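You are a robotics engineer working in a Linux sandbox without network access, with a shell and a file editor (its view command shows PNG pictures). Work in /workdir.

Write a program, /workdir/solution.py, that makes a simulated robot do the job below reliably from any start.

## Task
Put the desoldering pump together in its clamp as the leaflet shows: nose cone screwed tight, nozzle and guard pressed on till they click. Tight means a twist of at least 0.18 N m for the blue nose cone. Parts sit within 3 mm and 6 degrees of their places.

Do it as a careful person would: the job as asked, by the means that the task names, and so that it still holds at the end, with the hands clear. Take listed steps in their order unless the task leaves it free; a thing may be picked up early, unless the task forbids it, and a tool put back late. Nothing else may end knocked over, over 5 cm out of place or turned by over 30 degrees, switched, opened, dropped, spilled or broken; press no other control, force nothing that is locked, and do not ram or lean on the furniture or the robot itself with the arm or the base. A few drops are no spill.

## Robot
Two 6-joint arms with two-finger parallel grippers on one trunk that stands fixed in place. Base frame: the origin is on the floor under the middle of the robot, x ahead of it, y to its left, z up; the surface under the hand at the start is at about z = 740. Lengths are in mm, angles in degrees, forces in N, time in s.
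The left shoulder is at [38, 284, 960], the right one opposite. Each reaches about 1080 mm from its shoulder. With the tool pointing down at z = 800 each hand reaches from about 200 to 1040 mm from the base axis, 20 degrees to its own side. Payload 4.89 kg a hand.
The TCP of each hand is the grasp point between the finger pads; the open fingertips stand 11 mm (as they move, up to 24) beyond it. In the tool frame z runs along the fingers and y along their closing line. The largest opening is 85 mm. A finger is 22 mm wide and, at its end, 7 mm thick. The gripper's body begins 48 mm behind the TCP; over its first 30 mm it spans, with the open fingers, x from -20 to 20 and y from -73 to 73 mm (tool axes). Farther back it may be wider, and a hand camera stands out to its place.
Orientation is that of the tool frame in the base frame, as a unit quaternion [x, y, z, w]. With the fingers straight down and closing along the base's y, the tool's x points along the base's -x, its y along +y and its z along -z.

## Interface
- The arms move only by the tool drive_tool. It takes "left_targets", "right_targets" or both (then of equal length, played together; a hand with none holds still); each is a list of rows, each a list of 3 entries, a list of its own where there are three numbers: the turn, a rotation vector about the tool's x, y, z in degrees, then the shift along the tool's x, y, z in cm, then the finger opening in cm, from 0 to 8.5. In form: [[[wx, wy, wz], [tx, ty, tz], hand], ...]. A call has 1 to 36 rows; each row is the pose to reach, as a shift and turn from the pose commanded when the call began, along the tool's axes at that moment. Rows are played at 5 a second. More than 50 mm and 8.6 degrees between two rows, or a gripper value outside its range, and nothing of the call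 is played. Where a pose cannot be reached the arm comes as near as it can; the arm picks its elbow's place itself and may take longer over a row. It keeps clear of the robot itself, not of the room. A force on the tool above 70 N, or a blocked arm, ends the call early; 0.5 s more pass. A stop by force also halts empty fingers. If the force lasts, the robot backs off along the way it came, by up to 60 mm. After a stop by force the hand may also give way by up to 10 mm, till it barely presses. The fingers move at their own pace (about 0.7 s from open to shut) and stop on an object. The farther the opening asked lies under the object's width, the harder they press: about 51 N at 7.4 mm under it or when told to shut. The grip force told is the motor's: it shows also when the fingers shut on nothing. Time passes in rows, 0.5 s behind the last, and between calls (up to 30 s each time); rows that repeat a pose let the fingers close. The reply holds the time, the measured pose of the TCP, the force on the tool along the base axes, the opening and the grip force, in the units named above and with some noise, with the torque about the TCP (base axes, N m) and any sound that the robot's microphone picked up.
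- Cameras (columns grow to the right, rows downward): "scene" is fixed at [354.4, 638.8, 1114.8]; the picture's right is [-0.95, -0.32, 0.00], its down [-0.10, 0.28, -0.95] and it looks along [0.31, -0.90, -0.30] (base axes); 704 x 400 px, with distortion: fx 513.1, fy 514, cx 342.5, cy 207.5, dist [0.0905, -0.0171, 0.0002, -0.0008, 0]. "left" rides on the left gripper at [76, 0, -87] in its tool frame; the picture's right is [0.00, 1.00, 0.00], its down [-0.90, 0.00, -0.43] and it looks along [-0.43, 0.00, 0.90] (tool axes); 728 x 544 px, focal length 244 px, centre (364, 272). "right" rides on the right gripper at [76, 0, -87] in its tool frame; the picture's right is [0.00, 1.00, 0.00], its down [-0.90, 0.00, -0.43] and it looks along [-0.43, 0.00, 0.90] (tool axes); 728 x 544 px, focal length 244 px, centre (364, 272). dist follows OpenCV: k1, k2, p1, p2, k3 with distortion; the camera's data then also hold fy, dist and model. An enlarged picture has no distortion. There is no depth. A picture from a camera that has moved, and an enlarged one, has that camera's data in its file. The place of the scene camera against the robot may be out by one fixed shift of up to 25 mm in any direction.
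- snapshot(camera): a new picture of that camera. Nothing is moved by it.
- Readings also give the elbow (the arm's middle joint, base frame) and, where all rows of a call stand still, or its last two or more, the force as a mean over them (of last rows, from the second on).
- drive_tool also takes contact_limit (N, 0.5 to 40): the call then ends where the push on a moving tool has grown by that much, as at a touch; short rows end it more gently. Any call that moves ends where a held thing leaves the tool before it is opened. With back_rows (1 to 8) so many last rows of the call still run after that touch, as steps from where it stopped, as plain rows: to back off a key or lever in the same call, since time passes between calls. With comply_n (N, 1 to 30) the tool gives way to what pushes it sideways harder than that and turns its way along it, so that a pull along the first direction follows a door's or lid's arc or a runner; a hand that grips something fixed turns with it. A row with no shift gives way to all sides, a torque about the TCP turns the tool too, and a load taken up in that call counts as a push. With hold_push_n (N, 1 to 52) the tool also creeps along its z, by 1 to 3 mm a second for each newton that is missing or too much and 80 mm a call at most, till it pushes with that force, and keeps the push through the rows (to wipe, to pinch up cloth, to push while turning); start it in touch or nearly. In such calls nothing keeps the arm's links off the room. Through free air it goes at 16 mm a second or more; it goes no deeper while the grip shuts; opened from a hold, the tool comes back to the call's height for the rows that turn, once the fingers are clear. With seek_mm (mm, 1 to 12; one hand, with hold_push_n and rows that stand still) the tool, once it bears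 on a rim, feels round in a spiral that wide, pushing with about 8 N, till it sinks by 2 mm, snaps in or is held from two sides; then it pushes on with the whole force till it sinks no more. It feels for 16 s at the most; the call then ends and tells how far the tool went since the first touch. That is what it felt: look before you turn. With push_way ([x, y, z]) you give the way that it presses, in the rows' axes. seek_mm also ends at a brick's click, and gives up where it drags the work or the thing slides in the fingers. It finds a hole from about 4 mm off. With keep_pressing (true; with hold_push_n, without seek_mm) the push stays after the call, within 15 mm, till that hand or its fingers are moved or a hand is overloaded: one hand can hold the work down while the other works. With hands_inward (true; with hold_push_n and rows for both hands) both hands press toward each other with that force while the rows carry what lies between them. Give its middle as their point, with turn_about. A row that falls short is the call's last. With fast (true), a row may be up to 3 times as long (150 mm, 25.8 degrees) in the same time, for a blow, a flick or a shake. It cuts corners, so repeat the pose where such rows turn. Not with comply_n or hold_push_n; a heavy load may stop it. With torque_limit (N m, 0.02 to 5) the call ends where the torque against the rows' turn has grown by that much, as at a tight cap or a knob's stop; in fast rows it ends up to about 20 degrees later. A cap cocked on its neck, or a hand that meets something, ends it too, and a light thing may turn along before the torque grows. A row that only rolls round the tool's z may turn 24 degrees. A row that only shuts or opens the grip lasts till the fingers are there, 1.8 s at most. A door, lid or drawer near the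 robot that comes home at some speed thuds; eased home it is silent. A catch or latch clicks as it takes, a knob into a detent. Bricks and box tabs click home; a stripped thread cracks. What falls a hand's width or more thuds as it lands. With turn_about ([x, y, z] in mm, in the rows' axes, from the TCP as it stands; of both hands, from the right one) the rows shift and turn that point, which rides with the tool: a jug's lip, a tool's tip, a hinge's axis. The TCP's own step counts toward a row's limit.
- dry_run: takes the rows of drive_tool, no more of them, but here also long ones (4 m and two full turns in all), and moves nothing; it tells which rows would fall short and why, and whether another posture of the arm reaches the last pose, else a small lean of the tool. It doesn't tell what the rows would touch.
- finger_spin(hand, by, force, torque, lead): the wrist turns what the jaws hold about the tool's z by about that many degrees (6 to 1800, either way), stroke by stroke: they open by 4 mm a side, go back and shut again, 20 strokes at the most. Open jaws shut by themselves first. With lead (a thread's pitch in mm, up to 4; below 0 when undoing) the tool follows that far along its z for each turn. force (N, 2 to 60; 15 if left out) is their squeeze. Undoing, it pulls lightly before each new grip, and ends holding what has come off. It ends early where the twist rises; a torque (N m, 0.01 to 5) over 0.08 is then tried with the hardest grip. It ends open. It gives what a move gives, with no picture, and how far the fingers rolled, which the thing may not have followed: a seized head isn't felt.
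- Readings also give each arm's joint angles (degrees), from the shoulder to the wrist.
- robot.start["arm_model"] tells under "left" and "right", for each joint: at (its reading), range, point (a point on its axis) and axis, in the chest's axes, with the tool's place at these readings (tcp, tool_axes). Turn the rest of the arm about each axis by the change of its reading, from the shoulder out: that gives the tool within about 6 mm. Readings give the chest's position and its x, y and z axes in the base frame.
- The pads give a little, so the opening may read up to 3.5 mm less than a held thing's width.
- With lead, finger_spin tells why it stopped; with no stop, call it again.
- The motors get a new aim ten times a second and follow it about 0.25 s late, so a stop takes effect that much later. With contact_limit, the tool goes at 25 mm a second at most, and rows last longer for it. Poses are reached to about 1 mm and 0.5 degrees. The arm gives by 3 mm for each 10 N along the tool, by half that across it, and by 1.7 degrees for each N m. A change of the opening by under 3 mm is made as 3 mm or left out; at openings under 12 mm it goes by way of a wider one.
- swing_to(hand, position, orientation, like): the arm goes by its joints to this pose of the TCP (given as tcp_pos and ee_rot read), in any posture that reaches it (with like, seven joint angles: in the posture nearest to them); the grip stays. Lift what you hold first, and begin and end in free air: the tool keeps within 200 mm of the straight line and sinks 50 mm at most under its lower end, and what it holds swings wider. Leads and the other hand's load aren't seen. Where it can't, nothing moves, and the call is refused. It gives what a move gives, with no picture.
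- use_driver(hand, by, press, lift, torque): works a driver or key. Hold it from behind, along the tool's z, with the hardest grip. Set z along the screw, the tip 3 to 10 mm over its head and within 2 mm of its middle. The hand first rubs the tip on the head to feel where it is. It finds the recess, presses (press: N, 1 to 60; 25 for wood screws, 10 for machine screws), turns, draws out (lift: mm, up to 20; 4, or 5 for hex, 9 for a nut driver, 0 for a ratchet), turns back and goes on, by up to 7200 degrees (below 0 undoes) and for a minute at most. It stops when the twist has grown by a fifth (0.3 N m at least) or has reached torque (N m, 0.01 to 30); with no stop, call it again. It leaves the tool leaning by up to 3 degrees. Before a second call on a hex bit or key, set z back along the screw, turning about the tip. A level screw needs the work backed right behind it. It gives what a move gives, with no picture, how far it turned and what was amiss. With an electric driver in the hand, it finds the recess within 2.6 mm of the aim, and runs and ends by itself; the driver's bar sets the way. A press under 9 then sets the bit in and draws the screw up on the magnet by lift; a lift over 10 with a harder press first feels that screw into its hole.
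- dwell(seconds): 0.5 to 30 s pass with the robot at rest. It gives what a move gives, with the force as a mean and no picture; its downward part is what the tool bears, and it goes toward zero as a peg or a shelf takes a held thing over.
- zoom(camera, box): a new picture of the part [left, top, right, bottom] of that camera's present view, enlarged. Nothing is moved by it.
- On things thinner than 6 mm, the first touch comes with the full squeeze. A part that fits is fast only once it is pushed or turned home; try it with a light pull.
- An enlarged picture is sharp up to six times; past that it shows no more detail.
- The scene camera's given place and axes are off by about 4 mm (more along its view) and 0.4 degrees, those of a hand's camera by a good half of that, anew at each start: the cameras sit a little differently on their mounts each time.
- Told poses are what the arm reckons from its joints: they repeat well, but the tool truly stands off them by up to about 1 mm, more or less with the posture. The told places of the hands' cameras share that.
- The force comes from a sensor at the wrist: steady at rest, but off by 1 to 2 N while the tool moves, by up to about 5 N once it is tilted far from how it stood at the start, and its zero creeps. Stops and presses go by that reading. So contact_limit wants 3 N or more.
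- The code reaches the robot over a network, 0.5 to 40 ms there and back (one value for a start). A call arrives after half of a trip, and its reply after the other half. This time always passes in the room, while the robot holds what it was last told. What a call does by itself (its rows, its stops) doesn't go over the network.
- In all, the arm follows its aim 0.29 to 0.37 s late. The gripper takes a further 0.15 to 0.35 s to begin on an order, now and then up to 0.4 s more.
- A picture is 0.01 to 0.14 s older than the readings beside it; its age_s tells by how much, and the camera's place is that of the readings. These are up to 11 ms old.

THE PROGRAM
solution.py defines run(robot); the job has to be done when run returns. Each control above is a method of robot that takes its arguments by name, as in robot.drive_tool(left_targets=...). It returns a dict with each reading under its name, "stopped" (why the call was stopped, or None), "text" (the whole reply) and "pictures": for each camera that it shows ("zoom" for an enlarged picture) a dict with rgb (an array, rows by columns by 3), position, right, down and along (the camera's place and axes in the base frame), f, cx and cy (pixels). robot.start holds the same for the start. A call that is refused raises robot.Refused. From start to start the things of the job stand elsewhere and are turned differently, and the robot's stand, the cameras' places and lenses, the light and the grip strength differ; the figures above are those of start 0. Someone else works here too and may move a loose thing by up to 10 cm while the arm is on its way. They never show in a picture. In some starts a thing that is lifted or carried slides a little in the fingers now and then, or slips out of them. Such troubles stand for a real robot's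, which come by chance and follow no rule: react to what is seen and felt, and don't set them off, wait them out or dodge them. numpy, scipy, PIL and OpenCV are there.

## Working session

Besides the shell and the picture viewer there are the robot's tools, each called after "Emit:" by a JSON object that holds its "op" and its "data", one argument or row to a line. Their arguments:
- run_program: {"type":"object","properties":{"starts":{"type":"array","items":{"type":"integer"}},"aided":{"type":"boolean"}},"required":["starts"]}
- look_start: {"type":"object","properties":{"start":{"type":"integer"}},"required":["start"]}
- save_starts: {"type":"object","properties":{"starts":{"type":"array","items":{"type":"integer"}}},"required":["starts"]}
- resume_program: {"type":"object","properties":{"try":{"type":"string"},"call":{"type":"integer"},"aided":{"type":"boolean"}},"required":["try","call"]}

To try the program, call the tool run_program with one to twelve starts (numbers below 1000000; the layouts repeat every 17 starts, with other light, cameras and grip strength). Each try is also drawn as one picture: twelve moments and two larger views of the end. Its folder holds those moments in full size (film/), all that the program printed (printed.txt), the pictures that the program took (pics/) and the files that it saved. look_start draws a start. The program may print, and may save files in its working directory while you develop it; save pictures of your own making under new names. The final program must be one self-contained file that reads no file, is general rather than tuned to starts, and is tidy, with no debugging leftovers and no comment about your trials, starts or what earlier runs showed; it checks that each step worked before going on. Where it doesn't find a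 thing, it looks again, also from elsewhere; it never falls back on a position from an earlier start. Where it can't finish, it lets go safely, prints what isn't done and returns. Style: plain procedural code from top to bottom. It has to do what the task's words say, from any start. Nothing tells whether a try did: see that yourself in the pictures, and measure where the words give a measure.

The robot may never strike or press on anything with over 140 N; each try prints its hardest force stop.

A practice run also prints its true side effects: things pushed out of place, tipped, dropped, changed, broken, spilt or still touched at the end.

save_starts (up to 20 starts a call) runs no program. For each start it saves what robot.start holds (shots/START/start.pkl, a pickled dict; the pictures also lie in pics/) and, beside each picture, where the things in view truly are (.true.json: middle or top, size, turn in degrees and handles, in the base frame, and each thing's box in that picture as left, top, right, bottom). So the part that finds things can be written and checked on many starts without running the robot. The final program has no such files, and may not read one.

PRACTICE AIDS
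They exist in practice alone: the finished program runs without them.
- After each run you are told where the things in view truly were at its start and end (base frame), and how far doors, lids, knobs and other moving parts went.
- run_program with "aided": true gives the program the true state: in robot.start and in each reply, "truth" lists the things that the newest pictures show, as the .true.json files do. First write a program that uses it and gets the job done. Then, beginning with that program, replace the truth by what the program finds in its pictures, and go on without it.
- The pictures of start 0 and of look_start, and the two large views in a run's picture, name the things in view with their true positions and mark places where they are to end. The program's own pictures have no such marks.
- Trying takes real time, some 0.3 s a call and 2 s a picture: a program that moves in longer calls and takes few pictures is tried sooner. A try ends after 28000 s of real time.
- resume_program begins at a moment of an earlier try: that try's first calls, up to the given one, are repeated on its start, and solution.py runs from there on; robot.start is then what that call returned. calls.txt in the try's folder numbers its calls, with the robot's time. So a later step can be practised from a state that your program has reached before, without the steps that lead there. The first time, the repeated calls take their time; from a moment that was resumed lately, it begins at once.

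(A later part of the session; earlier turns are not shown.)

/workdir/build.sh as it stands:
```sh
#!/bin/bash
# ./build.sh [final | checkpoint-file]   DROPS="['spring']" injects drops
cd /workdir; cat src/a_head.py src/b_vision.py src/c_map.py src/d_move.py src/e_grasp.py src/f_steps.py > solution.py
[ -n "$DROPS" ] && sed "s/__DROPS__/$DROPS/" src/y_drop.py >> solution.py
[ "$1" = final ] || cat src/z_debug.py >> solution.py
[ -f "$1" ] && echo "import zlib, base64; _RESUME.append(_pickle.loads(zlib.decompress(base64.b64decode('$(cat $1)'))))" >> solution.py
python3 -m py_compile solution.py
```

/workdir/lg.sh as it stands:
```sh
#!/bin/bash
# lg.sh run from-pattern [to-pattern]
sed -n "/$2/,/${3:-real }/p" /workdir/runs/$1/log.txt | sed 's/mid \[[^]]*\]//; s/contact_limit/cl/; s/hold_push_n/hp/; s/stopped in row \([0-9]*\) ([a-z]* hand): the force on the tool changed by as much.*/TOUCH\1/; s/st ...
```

Emit:
{"op": "resume_program", "data": {
  "try": "030_start213",
  "call": 362
}}

```text
start 213: the program ran to its end; ended at 980 s after 72 calls; force stops 0; side effects: none; picture: runs/031_start213/film.png
truly, at the start (base frame, mm): clamped pump barrel middle [626.0, 98.0, 813.0], turned -147.0 degrees; long steel spring middle [649.0, 333.0, 796.0], turned -84.0 degrees; orange piston middle [694.0, 187.0, 752.0], turned -160.0 degrees; black piston seal middle [587.0, 326.0, 762.0], turned -84.0 degrees; red fibre gasket middle [595.0, 256.0, 760.0], turned -84.0 degrees; blue nose cone middle [679.0, -108.0, 772.0], turned 110.0 degrees; white nozzle middle [667.0, -57.0, 756.0], turned 13.0 degrees; yellow nozzle guard middle [672.0, -19.0, 759.0], turned -164.0 degrees; piston rest middle [623.0, 295.0, 755.0], turned -84.0 degrees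; blue work t-shirt middle [722.0, 535.0, 783.0], its own corners (two of the hem, then the upper outer ends) [[847.0, 482.0, 742.0], [728.0, 538.0, 741.0], [737.0, 669.0, 741.0], [744.0, 425.0, 741.0]], the middle of its top edge [602.0, 554.0, 743.0], 14% lying open; nozzle rest middle [679.0, -62.0, 751.0], turned -83.0 degrees; desoldering pump leaflet middle [891.0, 130.0, 873.0], turned -83.0 degrees
truly, at the end (base frame, mm): clamped pump barrel middle [626.0, 98.0, 813.0], turned -147.0 degrees; long steel spring middle [625.0, 98.0, 826.0], turned -121.0 degrees; orange piston middle [625.0, 98.0, 878.0], turned -144.0 degrees; black piston seal middle [625.0, 98.0, 890.0], turned -121.0 degrees; red fibre gasket middle [626.0, 98.0, 877.0], turned -110.0 degrees; blue nose cone middle [626.0, 98.0, 901.0], turned 139.0 degrees; white nozzle middle [626.0, 98.0, 930.0], turned -141.0 degrees; yellow nozzle guard middle [625.0, 98.0, 937.0], turned -60.0 degrees; piston rest middle [623.0, 295.0, 755.0], turned -84.0 degrees; blue work t-shirt middle [722.0, 535.0, 783.0], its own corners (two of the hem, then the upper outer ends) [[847.0, 482.0, 742.0], [728.0, 538.0, 741.0], [737.0, 669.0, 741.0], [744.0, 425.0, 741.0]], the middle of its top edge [602.0, 554.0, 743.0], 14% lying open; nozzle rest middle [679.0, -62.0, 751.0], turned -83.0 degrees
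guard: the nozzle has come loose
The pump is together.
```

```bash
cd /workdir && ./lg.sh 031_start213 "PRINT" | cut -c1-170 | grep -v "survey\|plan_grasp\|watch" | grep "HEARD\|press\|lay_down\|<nozzle\|'hp'"; echo; for d in runs/030_*; do sed -n '/STEP fit_part nose/,/STEP fit_part nozzle/p' $d/log.txt | grep "= (" | sed 's/.*= //' | tr '\n' ' '; done; ./build.sh
```

```text
 834.6 lay_down left
 869.6 fit [8, 9] <nozzle [625.2 99.8 917.4] tilt 1.2 hd 137> sup 0.60 moved [0.2 1.3 2.4]
 869.6 press <nozzle [625.2 99.8 917.4] tilt 1.2 hd 137>
 880.3 drive l 9 [625.8, 99.8, 970.1] off [ 1.3 0. -0.4] F [1.3, 1.2, 8.9] Tz 0.01 op 0.0 29.0 {'hp': 10} 
 882.8 drive l 9 [626.4, 98.6, 968.7] off [ 1.4 0.1 -1.7] F [1.1, 0.0, 21.5] Tz -0.04 op 0.0 30.2 {'hp': 20} 
 886.9 drive l 17 [625.5, 97.2, 968.3] off [-0.6 -1.6 -0.4] F [-0.7, -2.5, 29.5] Tz -0.01 op 0.0 29.9 {'hp': 30} 
 890.9 drive l 17 [625.6, 96.5, 968.0] off [ 0.4 -0.9 -0.3] F [-4.0, -3.9, 39.8] Tz 0.0 op 0.0 29.5 {'hp': 40} 
 895.0 drive l 17 [625.4, 96.3, 967.5] off [ 0.4 -1. -0.7] F [-3.5, -2.6, 49.7] Tz 0.0 op 0.0 29.9 {'hp': 50} 
 900.5 fit [10, 11] <nozzle [625.3 98.4 915.2] tilt 1.9 hd 72> sup 0.78 moved [0.1 0.1 0.2]
 952.1 fit [17, 18] <nozzle [625.5 98.2 915.1] tilt 1.7 hd 81> sup 0.70 moved [ 0. 0. -0.1]
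 963.3 drive l 9 [607.0, 96.5, 939.3] off [-0.3 0. -0.5] F [-0.2, -1.3, 10.2] Tz 0.22 op 18.0 24.4 {'hp': 10} 
 965.8 drive l 9 [606.6, 96.2, 938.1] off [-0.6 -0.3 -1.5] F [-2.3, -1.7, 17.3] Tz 0.23 op 18.0 24.3 {'hp': 16} HEARD snap

(right, 0.28) (right, 0.34) (right, 0.36) (right, 0.32) (right, 0.31) (right, 0.31) (right, 0.38) (right, 0.35) (right, 0.31) (left, 0.31) (right, 0.30) (right, 0.28) 
```

Emit:
{"op": "run_program", "data": {
  "starts": [232,233,234,235,236,237,238,239,240,241,242,243]
}}

```text
start 232: the program ran to its end; ended at 817 s after 353 calls; force stops 0; side effects: none; picture: runs/032_start232/film.png
truly, at the start (base frame, mm): clamped pump barrel middle [817.0, -31.0, 813.0], turned -17.0 degrees; long steel spring middle [826.0, 207.0, 796.0], turned -85.0 degrees; orange piston middle [832.0, 137.0, 775.0], turned -85.0 degrees; black piston seal middle [764.0, 202.0, 762.0], turned -85.0 degrees; red fibre gasket middle [770.0, 132.0, 760.0], turned -85.0 degrees; blue nose cone middle [887.0, -142.0, 772.0], turned -93.0 degrees; white nozzle middle [850.0, -174.0, 756.0], turned 122.0 degrees; yellow nozzle guard middle [810.0, -234.0, 759.0], turned 1.0 degrees; blue work t-shirt middle [876.0, 401.0, 783.0], its own corners (two of the hem, then the upper outer ends) [[1004.0, 355.0, 742.0], [882.0, 404.0, 741.0], [884.0, 535.0, 741.0], [905.0, 292.0, 741.0]], the middle of its top edge [755.0, 413.0, 743.0], 14% lying open; piston rest middle [799.0, 170.0, 755.0], turned -85.0 degrees; nozzle rest middle [852.0, -200.0, 751.0], turned -80.0 degrees
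truly, at the end (base frame, mm): clamped pump barrel middle [817.0, -31.0, 813.0], turned -17.0 degrees; long steel spring middle [818.0, -31.0, 826.0], turned -100.0 degrees; orange piston middle [817.0, -31.0, 878.0], turned -112.0 degrees; black piston seal middle [818.0, -31.0, 890.0], turned -112.0 degrees; red fibre gasket middle [817.0, -31.0, 877.0], turned -143.0 degrees; blue nose cone middle [817.0, -31.0, 901.0], turned -76.0 degrees; white nozzle middle [817.0, -31.0, 930.0], turned -167.0 degrees; yellow nozzle guard middle [817.0, -31.0, 937.0], turned -137.0 degrees; piston rest middle [798.0, 170.0, 755.0], turned -85.0 degrees
nozzle: the fingers did not get hold of the nozzle
The pump is together.

start 233: the program ran to its end; ended at 762 s after 336 calls; force stops 0; side effects: none; picture: runs/032_start233/film.png
truly, at the start (base frame, mm): clamped pump barrel middle [641.0, -72.0, 813.0], turned -155.0 degrees; long steel spring middle [743.0, 152.0, 796.0], turned -101.0 degrees; orange piston middle [730.0, 83.0, 775.0], turned -101.0 degrees; black piston seal middle [682.0, 164.0, 762.0], turned -101.0 degrees; red fibre gasket middle [669.0, 95.0, 760.0], turned -101.0 degrees; blue nose cone middle [656.0, -238.0, 772.0], turned 10.0 degrees; white nozzle middle [612.0, -235.0, 756.0], turned 49.0 degrees; yellow nozzle guard middle [661.0, -287.0, 759.0], turned 124.0 degrees; nozzle rest middle [629.0, -247.0, 751.0], turned -94.0 degrees; piston rest middle [707.0, 123.0, 755.0], turned -101.0 degrees; desoldering pump leaflet middle [910.0, -107.0, 873.0], turned -113.0 degrees
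truly, at the end (base frame, mm): clamped pump barrel middle [641.0, -72.0, 813.0], turned -155.0 degrees; long steel spring middle [642.0, -72.0, 826.0], turned -143.0 degrees; orange piston middle [641.0, -71.0, 878.0], turned -122.0 degrees; black piston seal middle [641.0, -71.0, 889.0], turned -137.0 degrees; red fibre gasket middle [641.0, -71.0, 877.0], turned 174.0 degrees; blue nose cone middle [641.0, -72.0, 901.0], turned 57.0 degrees; white nozzle middle [641.0, -72.0, 930.0], turned -142.0 degrees; yellow nozzle guard middle [641.0, -72.0, 937.0], turned 180.0 degrees; nozzle rest middle [629.0, -247.0, 751.0], turned -94.0 degrees; piston rest middle [707.0, 123.0, 755.0], turned -101.0 degrees
The pump is together.

start 234: the program ran to its end; ended at 839 s after 355 calls; force stops 0; side effects: none; picture: runs/032_start234/film.png
truly, at the start (base frame, mm): clamped pump barrel middle [846.0, -21.0, 813.0], turned 42.0 degrees; long steel spring middle [917.0, 200.0, 796.0], turned -95.0 degrees; orange piston middle [922.0, 162.0, 773.0], turned -11.0 degrees; black piston seal middle [855.0, 205.0, 762.0], turned -95.0 degrees; red fibre gasket middle [849.0, 135.0, 760.0], turned -95.0 degrees; blue nose cone middle [914.0, -179.0, 772.0], turned -165.0 degrees; white nozzle middle [835.0, -164.0, 756.0], turned -58.0 degrees; yellow nozzle guard middle [827.0, -221.0, 759.0], turned -8.0 degrees; piston rest middle [884.0, 167.0, 755.0], turned -95.0 degrees; nozzle rest middle [873.0, -217.0, 751.0], turned -91.0 degrees
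truly, at the end (base frame, mm): clamped pump barrel middle [847.0, -21.0, 813.0], turned 42.0 degrees; long steel spring middle [847.0, -21.0, 826.0], turned -122.0 degrees; orange piston middle [847.0, -21.0, 878.0], turned -38.0 degrees; black piston seal middle [847.0, -21.0, 890.0], turned -121.0 degrees; red fibre gasket middle [847.0, -22.0, 877.0], turned -141.0 degrees; blue nose cone middle [847.0, -21.0, 901.0], turned -155.0 degrees; white nozzle middle [846.0, -21.0, 930.0], turned -141.0 degrees; yellow nozzle guard middle [846.0, -21.0, 937.0], turned -171.0 degrees
The pump is together.

start 235: the program ran to its end; ended at 876 s after 369 calls; force stops 0; side effects: none; picture: runs/032_start235/film.png
truly, at the start (base frame, mm): clamped pump barrel middle [801.0, -18.0, 813.0], turned -155.0 degrees; long steel spring middle [809.0, 188.0, 796.0], turned -79.0 degrees; orange piston middle [856.0, 35.0, 752.0], turned 24.0 degrees; black piston seal middle [748.0, 177.0, 762.0], turned -79.0 degrees; red fibre gasket middle [762.0, 108.0, 760.0], turned -79.0 degrees; blue nose cone middle [878.0, -222.0, 772.0], turned -110.0 degrees; white nozzle middle [836.0, -130.0, 756.0], turned 15.0 degrees; yellow nozzle guard middle [826.0, -192.0, 759.0], turned -127.0 degrees; piston rest middle [786.0, 148.0, 755.0], turned -79.0 degrees; blue work t-shirt middle [857.0, 396.0, 783.0], its own corners (two of the hem, then the upper outer ends) [[988.0, 360.0, 742.0], [863.0, 400.0, 741.0], [854.0, 531.0, 741.0], [894.0, 290.0, 741.0]], the middle of its top edge [736.0, 399.0, 743.0], 14% lying open; nozzle rest middle [860.0, -188.0, 751.0], turned -88.0 degrees
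truly, at the end (base frame, mm): clamped pump barrel middle [801.0, -17.0, 813.0], turned -155.0 degrees; long steel spring middle [801.0, -18.0, 826.0], turned -94.0 degrees; black piston seal middle [801.0, -17.0, 889.0], turned -105.0 degrees; red fibre gasket middle [802.0, -17.0, 877.0], turned -89.0 degrees; blue nose cone middle [801.0, -17.0, 901.0], turned -93.0 degrees; white nozzle middle [801.0, -17.0, 930.0], turned -135.0 degrees; yellow nozzle guard middle [801.0, -17.0, 937.0], turned -136.0 degrees
piston: the piston is not where it was
The pump is together.

start 236: the program ran to its end; ended at 779 s after 340 calls; force stops 0; side effects: none; picture: runs/032_start236/film.png
truly, at the start (base frame, mm): clamped pump barrel middle [764.0, -19.0, 813.0], turned 25.0 degrees; long steel spring middle [745.0, 230.0, 796.0], turned -81.0 degrees; orange piston middle [756.0, 161.0, 775.0], turned -81.0 degrees; black piston seal middle [684.0, 220.0, 762.0], turned -81.0 degrees; red fibre gasket middle [695.0, 151.0, 760.0], turned -81.0 degrees; blue nose cone middle [827.0, -225.0, 772.0], turned -59.0 degrees; white nozzle middle [757.0, -160.0, 769.0], turned -73.0 degrees; yellow nozzle guard middle [778.0, -227.0, 763.0], turned -73.0 degrees; nozzle rest middle [798.0, -184.0, 751.0], turned -73.0 degrees; piston rest middle [721.0, 191.0, 755.0], turned -81.0 degrees
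truly, at the end (base frame, mm): clamped pump barrel middle [712.0, 35.0, 813.0], turned 29.0 degrees; long steel spring middle [713.0, 34.0, 826.0], turned -98.0 degrees; orange piston middle [712.0, 35.0, 878.0], turned -106.0 degrees; black piston seal middle [712.0, 35.0, 889.0], turned -106.0 degrees; red fibre gasket middle [712.0, 35.0, 877.0], turned -78.0 degrees; blue nose cone middle [712.0, 35.0, 901.0], turned -37.0 degrees; white nozzle middle [712.0, 35.0, 930.0], turned -49.0 degrees; yellow nozzle guard middle [712.0, 35.0, 937.0], turned -49.0 degrees; piston rest middle [721.0, 191.0, 755.0], turned -81.0 degrees
left: the barrel is not where it was
The pump is together.

start 237: the program ran to its end; ended at 761 s after 330 calls; force stops 0; side effects: none; picture: runs/032_start237/film.png
truly, at the start (base frame, mm): clamped pump barrel middle [694.0, -140.0, 813.0], turned 2.0 degrees; long steel spring middle [833.0, 88.0, 796.0], turned -101.0 degrees; orange piston middle [820.0, 19.0, 775.0], turned -101.0 degrees; black piston seal middle [773.0, 100.0, 762.0], turned -101.0 degrees; red fibre gasket middle [759.0, 32.0, 760.0], turned -101.0 degrees; blue nose cone middle [725.0, -250.0, 772.0], turned -137.0 degrees; white nozzle middle [672.0, -338.0, 756.0], turned 16.0 degrees; yellow nozzle guard middle [669.0, -294.0, 759.0], turned -23.0 degrees; nozzle rest middle [706.0, -298.0, 751.0], turned -101.0 degrees; piston rest middle [797.0, 60.0, 755.0], turned -101.0 degrees; desoldering pump leaflet middle [951.0, -206.0, 873.0], turned -95.0 degrees
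truly, at the end (base frame, mm): clamped pump barrel middle [695.0, -140.0, 813.0], turned 2.0 degrees; long steel spring middle [695.0, -141.0, 826.0], turned -119.0 degrees; orange piston middle [695.0, -140.0, 878.0], turned -125.0 degrees; black piston seal middle [695.0, -140.0, 890.0], turned -124.0 degrees; red fibre gasket middle [694.0, -140.0, 877.0], turned -124.0 degrees; blue nose cone middle [695.0, -140.0, 901.0], turned -97.0 degrees; white nozzle middle [694.0, -140.0, 930.0], turned -167.0 degrees; yellow nozzle guard middle [694.0, -140.0, 937.0], turned -146.0 degrees; nozzle rest middle [707.0, -298.0, 751.0], turned -101.0 degrees
The pump is together.

start 238: the program ran to its end; ended at 904 s after 379 calls; force stops 0; side effects: none; picture: runs/032_start238/film.png
truly, at the start (base frame, mm): clamped pump barrel middle [634.0, -42.0, 813.0], turned 70.0 degrees; long steel spring middle [664.0, 172.0, 796.0], turned -101.0 degrees; orange piston middle [651.0, 103.0, 775.0], turned -101.0 degrees; black piston seal middle [603.0, 184.0, 762.0], turned -101.0 degrees; red fibre gasket middle [590.0, 115.0, 760.0], turned -101.0 degrees; blue nose cone middle [664.0, -181.0, 772.0], turned -33.0 degrees; white nozzle middle [644.0, -279.0, 756.0], turned -169.0 degrees; yellow nozzle guard middle [615.0, -232.0, 759.0], turned 86.0 degrees; nozzle rest middle [624.0, -233.0, 751.0], turned -80.0 degrees; blue work t-shirt middle [752.0, 356.0, 783.0], its own corners (two of the hem, then the upper outer ends) [[870.0, 288.0, 742.0], [759.0, 358.0, 741.0], [783.0, 487.0, 741.0], [761.0, 244.0, 741.0]], the middle of its top edge [635.0, 389.0, 743.0], 14% lying open; piston rest middle [628.0, 143.0, 755.0], turned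 -101.0 degrees; desoldering pump leaflet middle [861.0, -41.0, 873.0], turned -96.0 degrees
truly, at the end (base frame, mm): clamped pump barrel middle [634.0, -42.0, 813.0], turned 70.0 degrees; long steel spring middle [634.0, -43.0, 826.0], turned -25.0 degrees; orange piston middle [634.0, -42.0, 878.0], turned -119.0 degrees; black piston seal middle [634.0, -42.0, 890.0], turned -133.0 degrees; red fibre gasket middle [634.0, -42.0, 877.0], turned -119.0 degrees; blue nose cone middle [634.0, -42.0, 901.0], turned -11.0 degrees; white nozzle middle [634.0, -42.0, 930.0], turned -129.0 degrees; yellow nozzle guard middle [634.0, -42.0, 937.0], turned -131.0 degrees; nozzle rest middle [624.0, -233.0, 751.0], turned -80.0 degrees; piston rest middle [628.0, 143.0, 755.0], turned -101.0 degrees; blue work t-shirt middle [752.0, 356.0, 783.0], its own corners (two of the hem, then the upper outer ends) [[870.0, 288.0, 742.0], [759.0, 358.0, 741.0], [783.0, 487.0, 741.0], [761.0, 244.0, 741.0]], the middle of its top edge [635.0, 389.0, 743.0], 14% lying open
spring: the left hand was stopped on its way: stopped in row 8 (left hand): the held thing left the tool; the commanded pose is now the measured one
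The pump is together.

start 239: the program ran to its end; ended at 835 s after 358 calls; force stops 0; side effects: none; picture: runs/032_start239/film.png
truly, at the start (base frame, mm): clamped pump barrel middle [631.0, -16.0, 813.0], turned -98.0 degrees; long steel spring middle [697.0, 215.0, 796.0], turned -97.0 degrees; orange piston middle [689.0, 145.0, 775.0], turned -97.0 degrees; black piston seal middle [636.0, 223.0, 762.0], turned -97.0 degrees; red fibre gasket middle [627.0, 153.0, 760.0], turned -97.0 degrees; blue nose cone middle [705.0, -200.0, 772.0], turned 74.0 degrees; white nozzle middle [653.0, -153.0, 756.0], turned -22.0 degrees; yellow nozzle guard middle [631.0, -217.0, 763.0], turned -92.0 degrees; piston rest middle [663.0, 184.0, 755.0], turned -97.0 degrees; nozzle rest middle [664.0, -183.0, 751.0], turned -92.0 degrees; blue work t-shirt middle [778.0, 412.0, 783.0], its own corners (two of the hem, then the upper outer ends) [[899.0, 350.0, 742.0], [784.0, 415.0, 741.0], [803.0, 545.0, 741.0], [792.0, 301.0, 741.0]], the middle of its top edge [660.0, 440.0, 743.0], 14% lying open
truly, at the end (base frame, mm): clamped pump barrel middle [631.0, -16.0, 813.0], turned -98.0 degrees; long steel spring middle [631.0, -16.0, 826.0], turned -133.0 degrees; orange piston middle [631.0, -16.0, 878.0], turned -115.0 degrees; black piston seal middle [631.0, -16.0, 889.0], turned -130.0 degrees; red fibre gasket middle [631.0, -17.0, 877.0], turned -120.0 degrees; blue nose cone middle [631.0, -16.0, 901.0], turned 94.0 degrees; white nozzle middle [631.0, -16.0, 930.0], turned -156.0 degrees; yellow nozzle guard middle [631.0, -16.0, 937.0], turned -68.0 degrees; piston rest middle [663.0, 184.0, 755.0], turned -97.0 degrees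; nozzle rest middle [664.0, -183.0, 751.0], turned -92.0 degrees
nose cone: the nose cone is not where it was
The pump is together.

start 240: the program ran to its end; ended at 806 s after 350 calls; force stops 0; side effects: none; picture: runs/032_start240/film.png
truly, at the start (base frame, mm): clamped pump barrel middle [712.0, 88.0, 813.0], turned -72.0 degrees; long steel spring middle [716.0, 288.0, 796.0], turned -82.0 degrees; orange piston middle [727.0, 219.0, 775.0], turned -82.0 degrees; black piston seal middle [655.0, 279.0, 762.0], turned -82.0 degrees; red fibre gasket middle [665.0, 209.0, 760.0], turned -82.0 degrees; blue nose cone middle [743.0, -136.0, 772.0], turned 141.0 degrees; white nozzle middle [761.0, -68.0, 756.0], turned -123.0 degrees; yellow nozzle guard middle [795.0, -58.0, 759.0], turned -150.0 degrees; blue work t-shirt middle [755.0, 493.0, 783.0], its own corners (two of the hem, then the upper outer ends) [[885.0, 453.0, 742.0], [761.0, 497.0, 741.0], [757.0, 628.0, 741.0], [789.0, 386.0, 741.0]], the middle of its top edge [634.0, 500.0, 743.0], 14% lying open; nozzle rest middle [757.0, -112.0, 751.0], turned -83.0 degrees; piston rest middle [692.0, 249.0, 755.0], turned -82.0 degrees
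truly, at the end (base frame, mm): clamped pump barrel middle [712.0, 88.0, 813.0], turned -72.0 degrees; long steel spring middle [712.0, 88.0, 826.0], turned -92.0 degrees; orange piston middle [712.0, 88.0, 878.0], turned -108.0 degrees; black piston seal middle [712.0, 88.0, 889.0], turned -108.0 degrees; red fibre gasket middle [712.0, 88.0, 877.0], turned -108.0 degrees; blue nose cone middle [712.0, 88.0, 901.0], turned 164.0 degrees; yellow nozzle guard middle [712.0, 88.0, 937.0], turned -158.0 degrees; blue work t-shirt middle [755.0, 493.0, 783.0], its own corners (two of the hem, then the upper outer ends) [[885.0, 453.0, 742.0], [761.0, 497.0, 741.0], [757.0, 628.0, 741.0], [789.0, 386.0, 741.0]], the middle of its top edge [634.0, 500.0, 743.0], 14% lying open; piston rest middle [692.0, 249.0, 755.0], turned -82.0 degrees
nozzle: the right hand was stopped on its way: stopped in row 11 (right hand): the held thing left the tool; the commanded pose is now the measured one
The pump is together.

start 241: the program ran to its end; ended at 733 s after 324 calls; force stops 0; side effects: none; picture: runs/032_start241/film.png
truly, at the start (base frame, mm): clamped pump barrel middle [662.0, -14.0, 813.0], turned 127.0 degrees; long steel spring middle [700.0, 226.0, 796.0], turned -85.0 degrees; orange piston middle [706.0, 156.0, 775.0], turned -85.0 degrees; black piston seal middle [638.0, 221.0, 762.0], turned -85.0 degrees; red fibre gasket middle [644.0, 151.0, 760.0], turned -85.0 degrees; blue nose cone middle [724.0, -206.0, 772.0], turned -88.0 degrees; white nozzle middle [663.0, -173.0, 769.0], turned -88.0 degrees; yellow nozzle guard middle [731.0, -161.0, 759.0], turned -84.0 degrees; piston rest middle [673.0, 189.0, 755.0],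 turned -85.0 degrees; blue work t-shirt middle [790.0, 405.0, 783.0], its own corners (two of the hem, then the upper outer ends) [[911.0, 343.0, 742.0], [796.0, 407.0, 741.0], [815.0, 537.0, 741.0], [804.0, 294.0, 741.0]], the middle of its top edge [672.0, 432.0, 743.0], 14% lying open; nozzle rest middle [696.0, -207.0, 751.0], turned -88.0 degrees
truly, at the end (base frame, mm): clamped pump barrel middle [663.0, -14.0, 813.0], turned 127.0 degrees; long steel spring middle [662.0, -15.0, 826.0], turned -111.0 degrees; orange piston middle [663.0, -14.0, 878.0], turned -102.0 degrees; black piston seal middle [663.0, -14.0, 889.0], turned -117.0 degrees; red fibre gasket middle [662.0, -13.0, 877.0], turned -101.0 degrees; blue nose cone middle [663.0, -14.0, 901.0], turned -96.0 degrees; white nozzle middle [662.0, -14.0, 930.0], turned -65.0 degrees; yellow nozzle guard middle [662.0, -14.0, 937.0], turned -158.0 degrees; piston rest middle [673.0, 188.0, 755.0], turned -85.0 degrees; nozzle rest middle [696.0, -207.0, 751.0], turned -88.0 degrees
The pump is together.

start 242: the program ran to its end; ended at 964 s after 419 calls; force stops 0; side effects: none; picture: runs/032_start242/film.png
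truly, at the start (base frame, mm): clamped pump barrel middle [633.0, -99.0, 813.0], turned -97.0 degrees; long steel spring middle [745.0, 129.0, 796.0], turned -94.0 degrees; orange piston middle [740.0, 59.0, 775.0], turned -94.0 degrees; black piston seal middle [683.0, 133.0, 762.0], turned -94.0 degrees; red fibre gasket middle [678.0, 63.0, 760.0], turned -94.0 degrees; blue nose cone middle [672.0, -312.0, 772.0], turned 81.0 degrees; white nozzle middle [638.0, -247.0, 769.0], turned -104.0 degrees; yellow nozzle guard middle [621.0, -315.0, 763.0], turned -104.0 degrees; nozzle rest middle [660.0, -289.0, 751.0], turned -104.0 degrees; piston rest middle [713.0, 96.0, 755.0], turned -94.0 degrees; blue work t-shirt middle [875.0, 288.0, 783.0], its own corners (two of the hem, then the upper outer ends) [[979.0, 200.0, 742.0], [882.0, 289.0, 741.0], [929.0, 411.0, 741.0], [864.0, 177.0, 741.0]], the middle of its top edge [766.0, 341.0, 743.0], 14% lying open; desoldering pump leaflet middle [942.0, -114.0, 873.0], turned -100.0 degrees
truly, at the end (base frame, mm): clamped pump barrel middle [710.0, -67.0, 813.0], turned -99.0 degrees; long steel spring middle [711.0, -67.0, 826.0], turned -102.0 degrees; orange piston middle [710.0, -67.0, 878.0], turned -112.0 degrees; black piston seal middle [710.0, -67.0, 890.0], turned -112.0 degrees; red fibre gasket middle [710.0, -67.0, 877.0], turned 173.0 degrees; blue nose cone middle [710.0, -67.0, 901.0], turned 113.0 degrees; white nozzle middle [710.0, -67.0, 930.0], turned 118.0 degrees; yellow nozzle guard middle [710.0, -67.0, 937.0], turned -71.0 degrees; nozzle rest middle [660.0, -289.0, 751.0], turned -104.0 degrees; piston rest middle [713.0, 96.0, 755.0], turned -94.0 degrees
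left: the barrel is not where it was
nozzle: the nozzle is not on the barrel
nozzle: there is no room to take hold of the nozzle
The pump is together.

start 243: the program ran to its end; ended at 822 s after 351 calls; force stops 0; side effects: none; picture: runs/032_start243/film.png
truly, at the start (base frame, mm): clamped pump barrel middle [648.0, 63.0, 813.0], turned 169.0 degrees; long steel spring middle [661.0, 287.0, 796.0], turned -82.0 degrees; orange piston middle [671.0, 218.0, 775.0], turned -82.0 degrees; black piston seal middle [600.0, 279.0, 762.0], turned -82.0 degrees; red fibre gasket middle [609.0, 209.0, 760.0], turned -82.0 degrees; blue nose cone middle [744.0, -83.0, 772.0], turned -163.0 degrees; white nozzle middle [751.0, -148.0, 756.0], turned 145.0 degrees; yellow nozzle guard middle [691.0, -144.0, 759.0], turned -9.0 degrees; blue work t-shirt middle [729.0, 498.0, 783.0], its own corners (two of the hem, then the upper outer ends) [[857.0, 451.0, 742.0], [736.0, 501.0, 741.0], [739.0, 632.0, 741.0], [757.0, 389.0, 741.0]], the middle of its top edge [609.0, 511.0, 743.0], 14% lying open; piston rest middle [636.0, 248.0, 755.0], turned -82.0 degrees; nozzle rest middle [706.0, -127.0, 751.0], turned -78.0 degrees
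truly, at the end (base frame, mm): clamped pump barrel middle [647.0, 63.0, 813.0], turned 169.0 degrees; long steel spring middle [647.0, 64.0, 826.0], turned -98.0 degrees; orange piston middle [647.0, 64.0, 878.0], turned -109.0 degrees; black piston seal middle [647.0, 64.0, 889.0], turned -107.0 degrees; red fibre gasket middle [648.0, 64.0, 877.0], turned -109.0 degrees; blue nose cone middle [647.0, 63.0, 901.0], turned -109.0 degrees; yellow nozzle guard middle [647.0, 63.0, 937.0], turned -166.0 degrees; piston rest middle [636.0, 248.0, 755.0], turned -82.0 degrees; blue work t-shirt middle [729.0, 498.0, 783.0], its own corners (two of the hem, then the upper outer ends) [[857.0, 451.0, 742.0], [736.0, 501.0, 741.0], [739.0, 632.0, 741.0], [757.0, 389.0, 741.0]], the middle of its top edge [609.0, 511.0, 743.0], 14% lying open; nozzle rest middle [706.0, -127.0, 751.0], turned -78.0 degrees
nose cone: the nose cone is not where it was
The pump is together.
```

```bash
cd /workdir; for d in runs/032_*; do echo -n "${d##*start}: "; sed -n '/STEP build_up_to nose/,/STEP build_up_to nozzle/p' $d/log.txt | grep "= (" | sed 's/.*= //' | tr '\n' ' '; echo -n " nozzle snaps $(sed -n '/STEP build_up_to nozzle/,/STEP build_up_to guard/p' $d/log.txt | grep -c 'HEARD.*snap')"; echo " guard snaps $(sed -n '/STEP build_up_to guard/,$p' $d/log.txt | grep -c 'HEARD.*snap') lay_downs $(grep -c lay_down $d/log.txt)"; done; ./lg.sh 032_start242 "STEP build_up_to nozzle" "STEP build_up_to guard" | cut -c1-190 | grep -v survey | head -48
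```

```text
232: (right, 0.26)  nozzle snaps 1 guard snaps 1 lay_downs 0
233: (right, 0.24)  nozzle snaps 1 guard snaps 1 lay_downs 0
234: (right, 0.32)  nozzle snaps 1 guard snaps 1 lay_downs 1
235: (right, 0.25)  nozzle snaps 1 guard snaps 1 lay_downs 1
236: (right, 0.30)  nozzle snaps 1 guard snaps 1 lay_downs 0
237: (right, 0.30)  nozzle snaps 1 guard snaps 1 lay_downs 0
238: (right, 0.31)  nozzle snaps 1 guard snaps 1 lay_downs 1
239: (right, 0.28)  nozzle snaps 1 guard snaps 1 lay_downs 1
240: (right, 0.28)  nozzle snaps 1 guard snaps 1 lay_downs 0
241: (right, 0.35)  nozzle snaps 1 guard snaps 1 lay_downs 0
242: (right, 0.30)  nozzle snaps 1 guard snaps 1 lay_downs 1
243: (right, 0.33)  nozzle snaps 1 guard snaps 1 lay_downs 0
 626.6 STEP build_up_to nozzle after call 287
 634.9 pick_up nozzle
 634.9 plan_grasp grasp(right cost 2.2 fit True at [ 637.1 -246.9 788.5] lean 0 pitch 0 hold [ 0. 0. 34.5] open 26)
 643.4 fit [86] <nozzle [ 637.6 -247. 754. ] tilt 0.0 hd -61> sup 0.64 moved [ 0.5 -0.1 0. ]
 643.4 plan_grasp grasp(right cost 1.4 fit True at [ 637.6 -247. 788.5] lean 0 pitch 0 hold [ 0. 0. 34.5] open 26)
 645.3 drive r 3 [638.2, -247.3, 823.6] off [ 0.6 -0.3 0.1] F [-0.7, 0.1, 0.1] Tz 0.0 op 26.2 0.0 {} 
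 648.5 drive r 13 [638.3, -247.2, 788.5] off [ 0.7 -0.2 0. ] F [-0.7, 0.2, 0.4] Tz 0.0 op 26.2 0.1 {'cl': 6} 
 650.2 drive r 3 [638.4, -247.1, 788.5] off [ 0.6 -0. 0. ] F [-0.9, 0.1, 0.3] Tz 0.0 op 12.2 25.7 {} 
 652.0 drive r 6 [638.2, -247.2, 794.7] off [ 0.2 -0.1 -0.8] F [-1.0, 0.3, -0.2] Tz 0.0 op 12.2 26.2 {'cl': 7} 
 653.9 set_on right nozzle
 661.7 watch [87, 88] rim [710.1 -67. 887. ] moved [ 0.1 -0.1 0. ] sup 0.67
 661.7 fit [87, 88] <nozzle [721.4 -59.3 949. ] tilt 22.9 hd -149> sup 0.54 moved [11.7 7.9 7.2]
 661.7 fit [87, 88] <nozzle [709.9 -66.8 941.8] tilt 0.4 hd -109> sup 0.39 moved [ 0.1 0.3 -0. ]
 670.4 watch [89, 90] rim [709.4 -67.2 887. ] moved [-0.7 -0.2 0. ] sup 0.49
 670.4 fit [89, 90] <nozzle [707. -69.1 933.9] tilt 33.9 hd -150> sup 0.43 moved [-2.7 -2.4 0.1]
 670.4 fit [89, 90] <nozzle [709.5 -66.7 933.9] tilt 0.6 hd 17> sup 0.10 moved [-0.1 0. 0. ]
 683.5 watch [91, 92] rim [709.3 -66.5 887. ] moved [-0.1 0.6 0. ] sup 0.50
 683.5 fit [91, 92] <nozzle [708.2 -66. 931.5] tilt 0.8 hd -62> sup 0.63 moved [-1. 1.2 -2.3]
 683.5 fit [91, 92] <nozzle [708.8 -67. 933.6] tilt 0.5 hd -63> sup 0.56 moved [-0.4 0.1 -0.2]
 685.8 drive r 3 [718.7, -84.0, 953.8] off [-0.3 -0.9 0. ] F [-0.8, -0.1, -0.9] Tz -0.09 op 12.2 26.4 {} 
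 688.2 drive r 9 [719.1, -83.2, 945.2] off [ 0.1 -0.1 0.4] F [-1.0, -0.7, -0.1] Tz -0.11 op 12.2 26.0 {'cl': 4} 
 690.8 drive r 9 [719.3, -84.2, 944.1] off [ 0.2 -1. -0.8] F [-1.0, -1.7, 11.7] Tz -0.08 op 12.2 25.9 {'hp': 10} 
 693.2 drive r 9 [720.0, -84.9, 942.7] off [ 0.9 -1.4 -2. ] F [-1.2, -5.6, 14.0] Tz -0.01 op 12.2 23.0 {'hp': 15} 
 695.3 drive r 3 [720.0, -85.0, 942.7] off [ 0. -0.1 0. ] F [-0.8, -0.1, -0.9] Tz -0.09 op 25.8 0.2 {} HEARD thud
 697.3 look_at_seat right nozzle
 710.2 watch [94, 95] rim [710. -67.1 887. ] moved [ 0.7 -0.6 0. ] sup 0.74
 710.2 fit [94, 95] <nozzle [711. -68.2 912.7] tilt 0.4 hd -149> sup 0.12 moved [ 1. -1.1 -2.3]
 710.2 fit [94, 95] <nozzle [702.3 -61.3 915.8] tilt 39.7 hd 90> sup 0.13 moved 
 710.2 PRINT nozzle: the nozzle is not on the barrel
 719.2 inspect nozzle [38]
 732.6 fit [98, 99] <nozzle [ 816.5 -158.3 746.7] tilt 89.2 hd 65> sup 0.86 moved 
 732.6 pick_up nozzle
 732.6 PRINT nozzle: there is no room to take hold of the nozzle
 747.5 inspect nozzle [38]
 761.1 fit [102, 103] <nozzle [ 816.4 -158.1 747. ] tilt 89.2 hd 65> sup 0.86 moved 
 761.1 pick_up nozzle
 761.1 plan_grasp grasp(right cost 5.6 fit False at [ 815.7 -141.5 765. ] lean 4 pitch 90 hold [-18.1 9. 15. ] open 44)
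 773.4 fit [104] <nozzle [ 816.9 -158. 746. ] tilt 88.7 hd 65> sup 0.86 moved [ 0.6 0.1 -0.1]
 773.4 plan_grasp grasp(right cost 4.9 fit False at [ 814.9 -141.1 766.1] lean 1 pitch 90 hold [-19.7 9. 15. ] open 44)
 781.3 drive r 3 [814.5, -141.4, 801.8] off [-0.1 0.4 0.7] F [-0.7, 0.0, 0.8] Tz 0.01 op 44.1 0.1 {} 
 784.6 drive r 13 [815.2, -140.9, 765.6] off [ 0.3 0.2 -0.5] F [-0.5, -0.2, 0.2] Tz 0.01 op 44.1 0.1 {'cl': 6} 
 786.2 drive r 3 [815.2, -141.0, 765.6] off [ 0.2 0. -0.3] F [-0.6, -0.1, 0.4] Tz 0.01 op 30.0 17.5 {} 
 788.1 drive r 6 [815.2, -140.9, 772.7] off [ 0.1 0.1 -0.1] F [-0.5, -0.1, -0.1] Tz -0.01 op 30.0 17.9 {'cl': 7} 
 789.9 lay_down right
 797.6 drive r 7 [588.3, -62.8, 771.9] off [-0. 0.2 -0.6] F [-0.3, -0.3, 0.7] Tz 0.02 op 30.0 17.6 {'cl': 5} 
 800.0 drive r 11 [588.4, -62.7, 765.2] off [0.1 0.3 3.7] F [-0.7, 0.1, 1.4] Tz 0.02 op 30.0 17.1 {'cl': 4} TOUCH10
 801.9 drive r 3 [588.3, -62.7, 765.2] off [-0.1 0. 0. ] F [-0.5, 0.1, 0.8] Tz 0.02 op 42.2 0.1 {} 
 811.0 inspect nozzle [38]
```

```bash
cd /workdir && ./lg.sh 032_start232 "STEP build_up_to nozzle" "STEP build_up_to guard" | cut -c1-190 | grep -v survey | head -22
```

```text
 621.5 STEP build_up_to nozzle after call 275
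 629.6 pick_up nozzle
 629.6 plan_grasp grasp(right cost 4.9 fit True at [ 848.1 -167.7 776.5] lean 2 pitch 90 hold [-20.4 0. 20.3] open 20)
 639.4 fit [81] <nozzle [ 849.3 -189.1 757.1] tilt 93.0 hd 95> sup 0.70 moved [-0.6 -0.4 0.2]
 639.4 fit [81] <small socket [ 816.6 -176.1 750. ] tilt 0.0 hd -156> sup 0.38 moved [ 3.2 -1.1 -0. ]
 639.4 plan_grasp grasp(right cost 4.2 fit True at [ 847.4 -167.9 776.4] lean 3 pitch 90 hold [-20.4 0. 20.3] open 20)
 644.4 drive r 13 [847.7, -168.1, 780.4] off [ 0.3 -0.2 4. ] F [-0.1, 0.1, 1.1] Tz 0.02 op 20.9 0.2 {'cl': 6} TOUCH13
 646.2 PRINT nozzle: the fingers did not get hold of the nozzle
 655.0 inspect nozzle [38]
 669.1 fit [84, 85] <nozzle [ 848.6 -188.6 758.5] tilt 91.9 hd 96> sup 0.64 moved 
 669.1 pick_up nozzle
 669.1 plan_grasp grasp(right cost 6.7 fit True at [ 846.5 -167.8 776.5] lean 2 pitch 90 hold [-20.4 0. 20.3] open 16)
 678.3 fit [86] <nozzle [ 849.6 -189.3 757. ] tilt 92.6 hd 95> sup 0.69 moved [ 1. -0.6 0.2]
 678.3 fit [86] <small socket [ 817.6 -177.9 750. ] tilt 0.0 hd -121> sup 0.38 moved [ 4.1 -2.8 -0. ]
 678.3 plan_grasp grasp(right cost 5.4 fit True at [ 847.7 -168.2 776.5] lean 3 pitch 90 hold [-20.4 0. 20.3] open 16)
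 679.7 drive r 3 [847.5, -166.6, 811.2] off [-0.1 0. -0.2] F [0.1, 0.3, 1.7] Tz 0.01 op 16.5 0.0 {} 
 682.9 drive r 13 [847.9, -168.4, 777.3] off [ 0.2 -0.2 0.8] F [1.9, 0.9, 2.4] Tz 0.0 op 16.1 0.0 {'cl': 6} 
 684.7 drive r 3 [847.5, -168.2, 776.2] off [-0.3 0.1 -0.5] F [0.5, 0.7, 1.1] Tz 0.0 op 12.1 26.9 {} 
 686.6 drive r 6 [847.8, -168.2, 783.5] off [ 0.1 0. -0.1] F [0.1, 0.4, 0.7] Tz 0.0 op 12.1 27.0 {'cl': 7} 
 688.4 set_on right nozzle
 698.8 watch [87, 88] rim [816.9 -31.1 887. ] moved [0.2 0.3 0. ] sup 0.75
 698.8 fit [87, 88] <nozzle [816.7 -32. 941.5] tilt 1.6 hd -134> sup 0.64 moved [ 0. -0.4 0.1]
```

```bash
cd /workdir && cat build.sh && ./build.sh final && wc solution.py && grep -n "_log\|pickle\|open(\|truth\|import " solution.py; awk 'length>120' solution.py | wc -l; python3 -m pyflakes solution.py 2>&1 | head
```

```text
#!/bin/bash
# ./build.sh [final | checkpoint-file]   DROPS="['spring']" injects drops
cd /workdir; cat src/a_head.py src/b_vision.py src/c_map.py src/d_move.py src/e_grasp.py src/f_steps.py > solution.py
[ -n "$DROPS" ] && sed "s/__DROPS__/$DROPS/" src/y_drop.py >> solution.py
[ "$1" = final ] || cat src/z_debug.py >> solution.py
[ -f "$1" ] && echo "import zlib, base64; _RESUME.append(_pickle.loads(zlib.decompress(base64.b64decode('$(cat $1)'))))" >> solution.py
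python3 -m py_compile solution.py
 1802 12186 94168 solution.py
10:import contextlib
11:import functools
12:import itertools
14:import cv2
15:import numpy as np
16:from scipy.spatial.distance import cdist
17:from scipy.spatial.transform import Rotation
0
python3.13: No module named pyflakes
```

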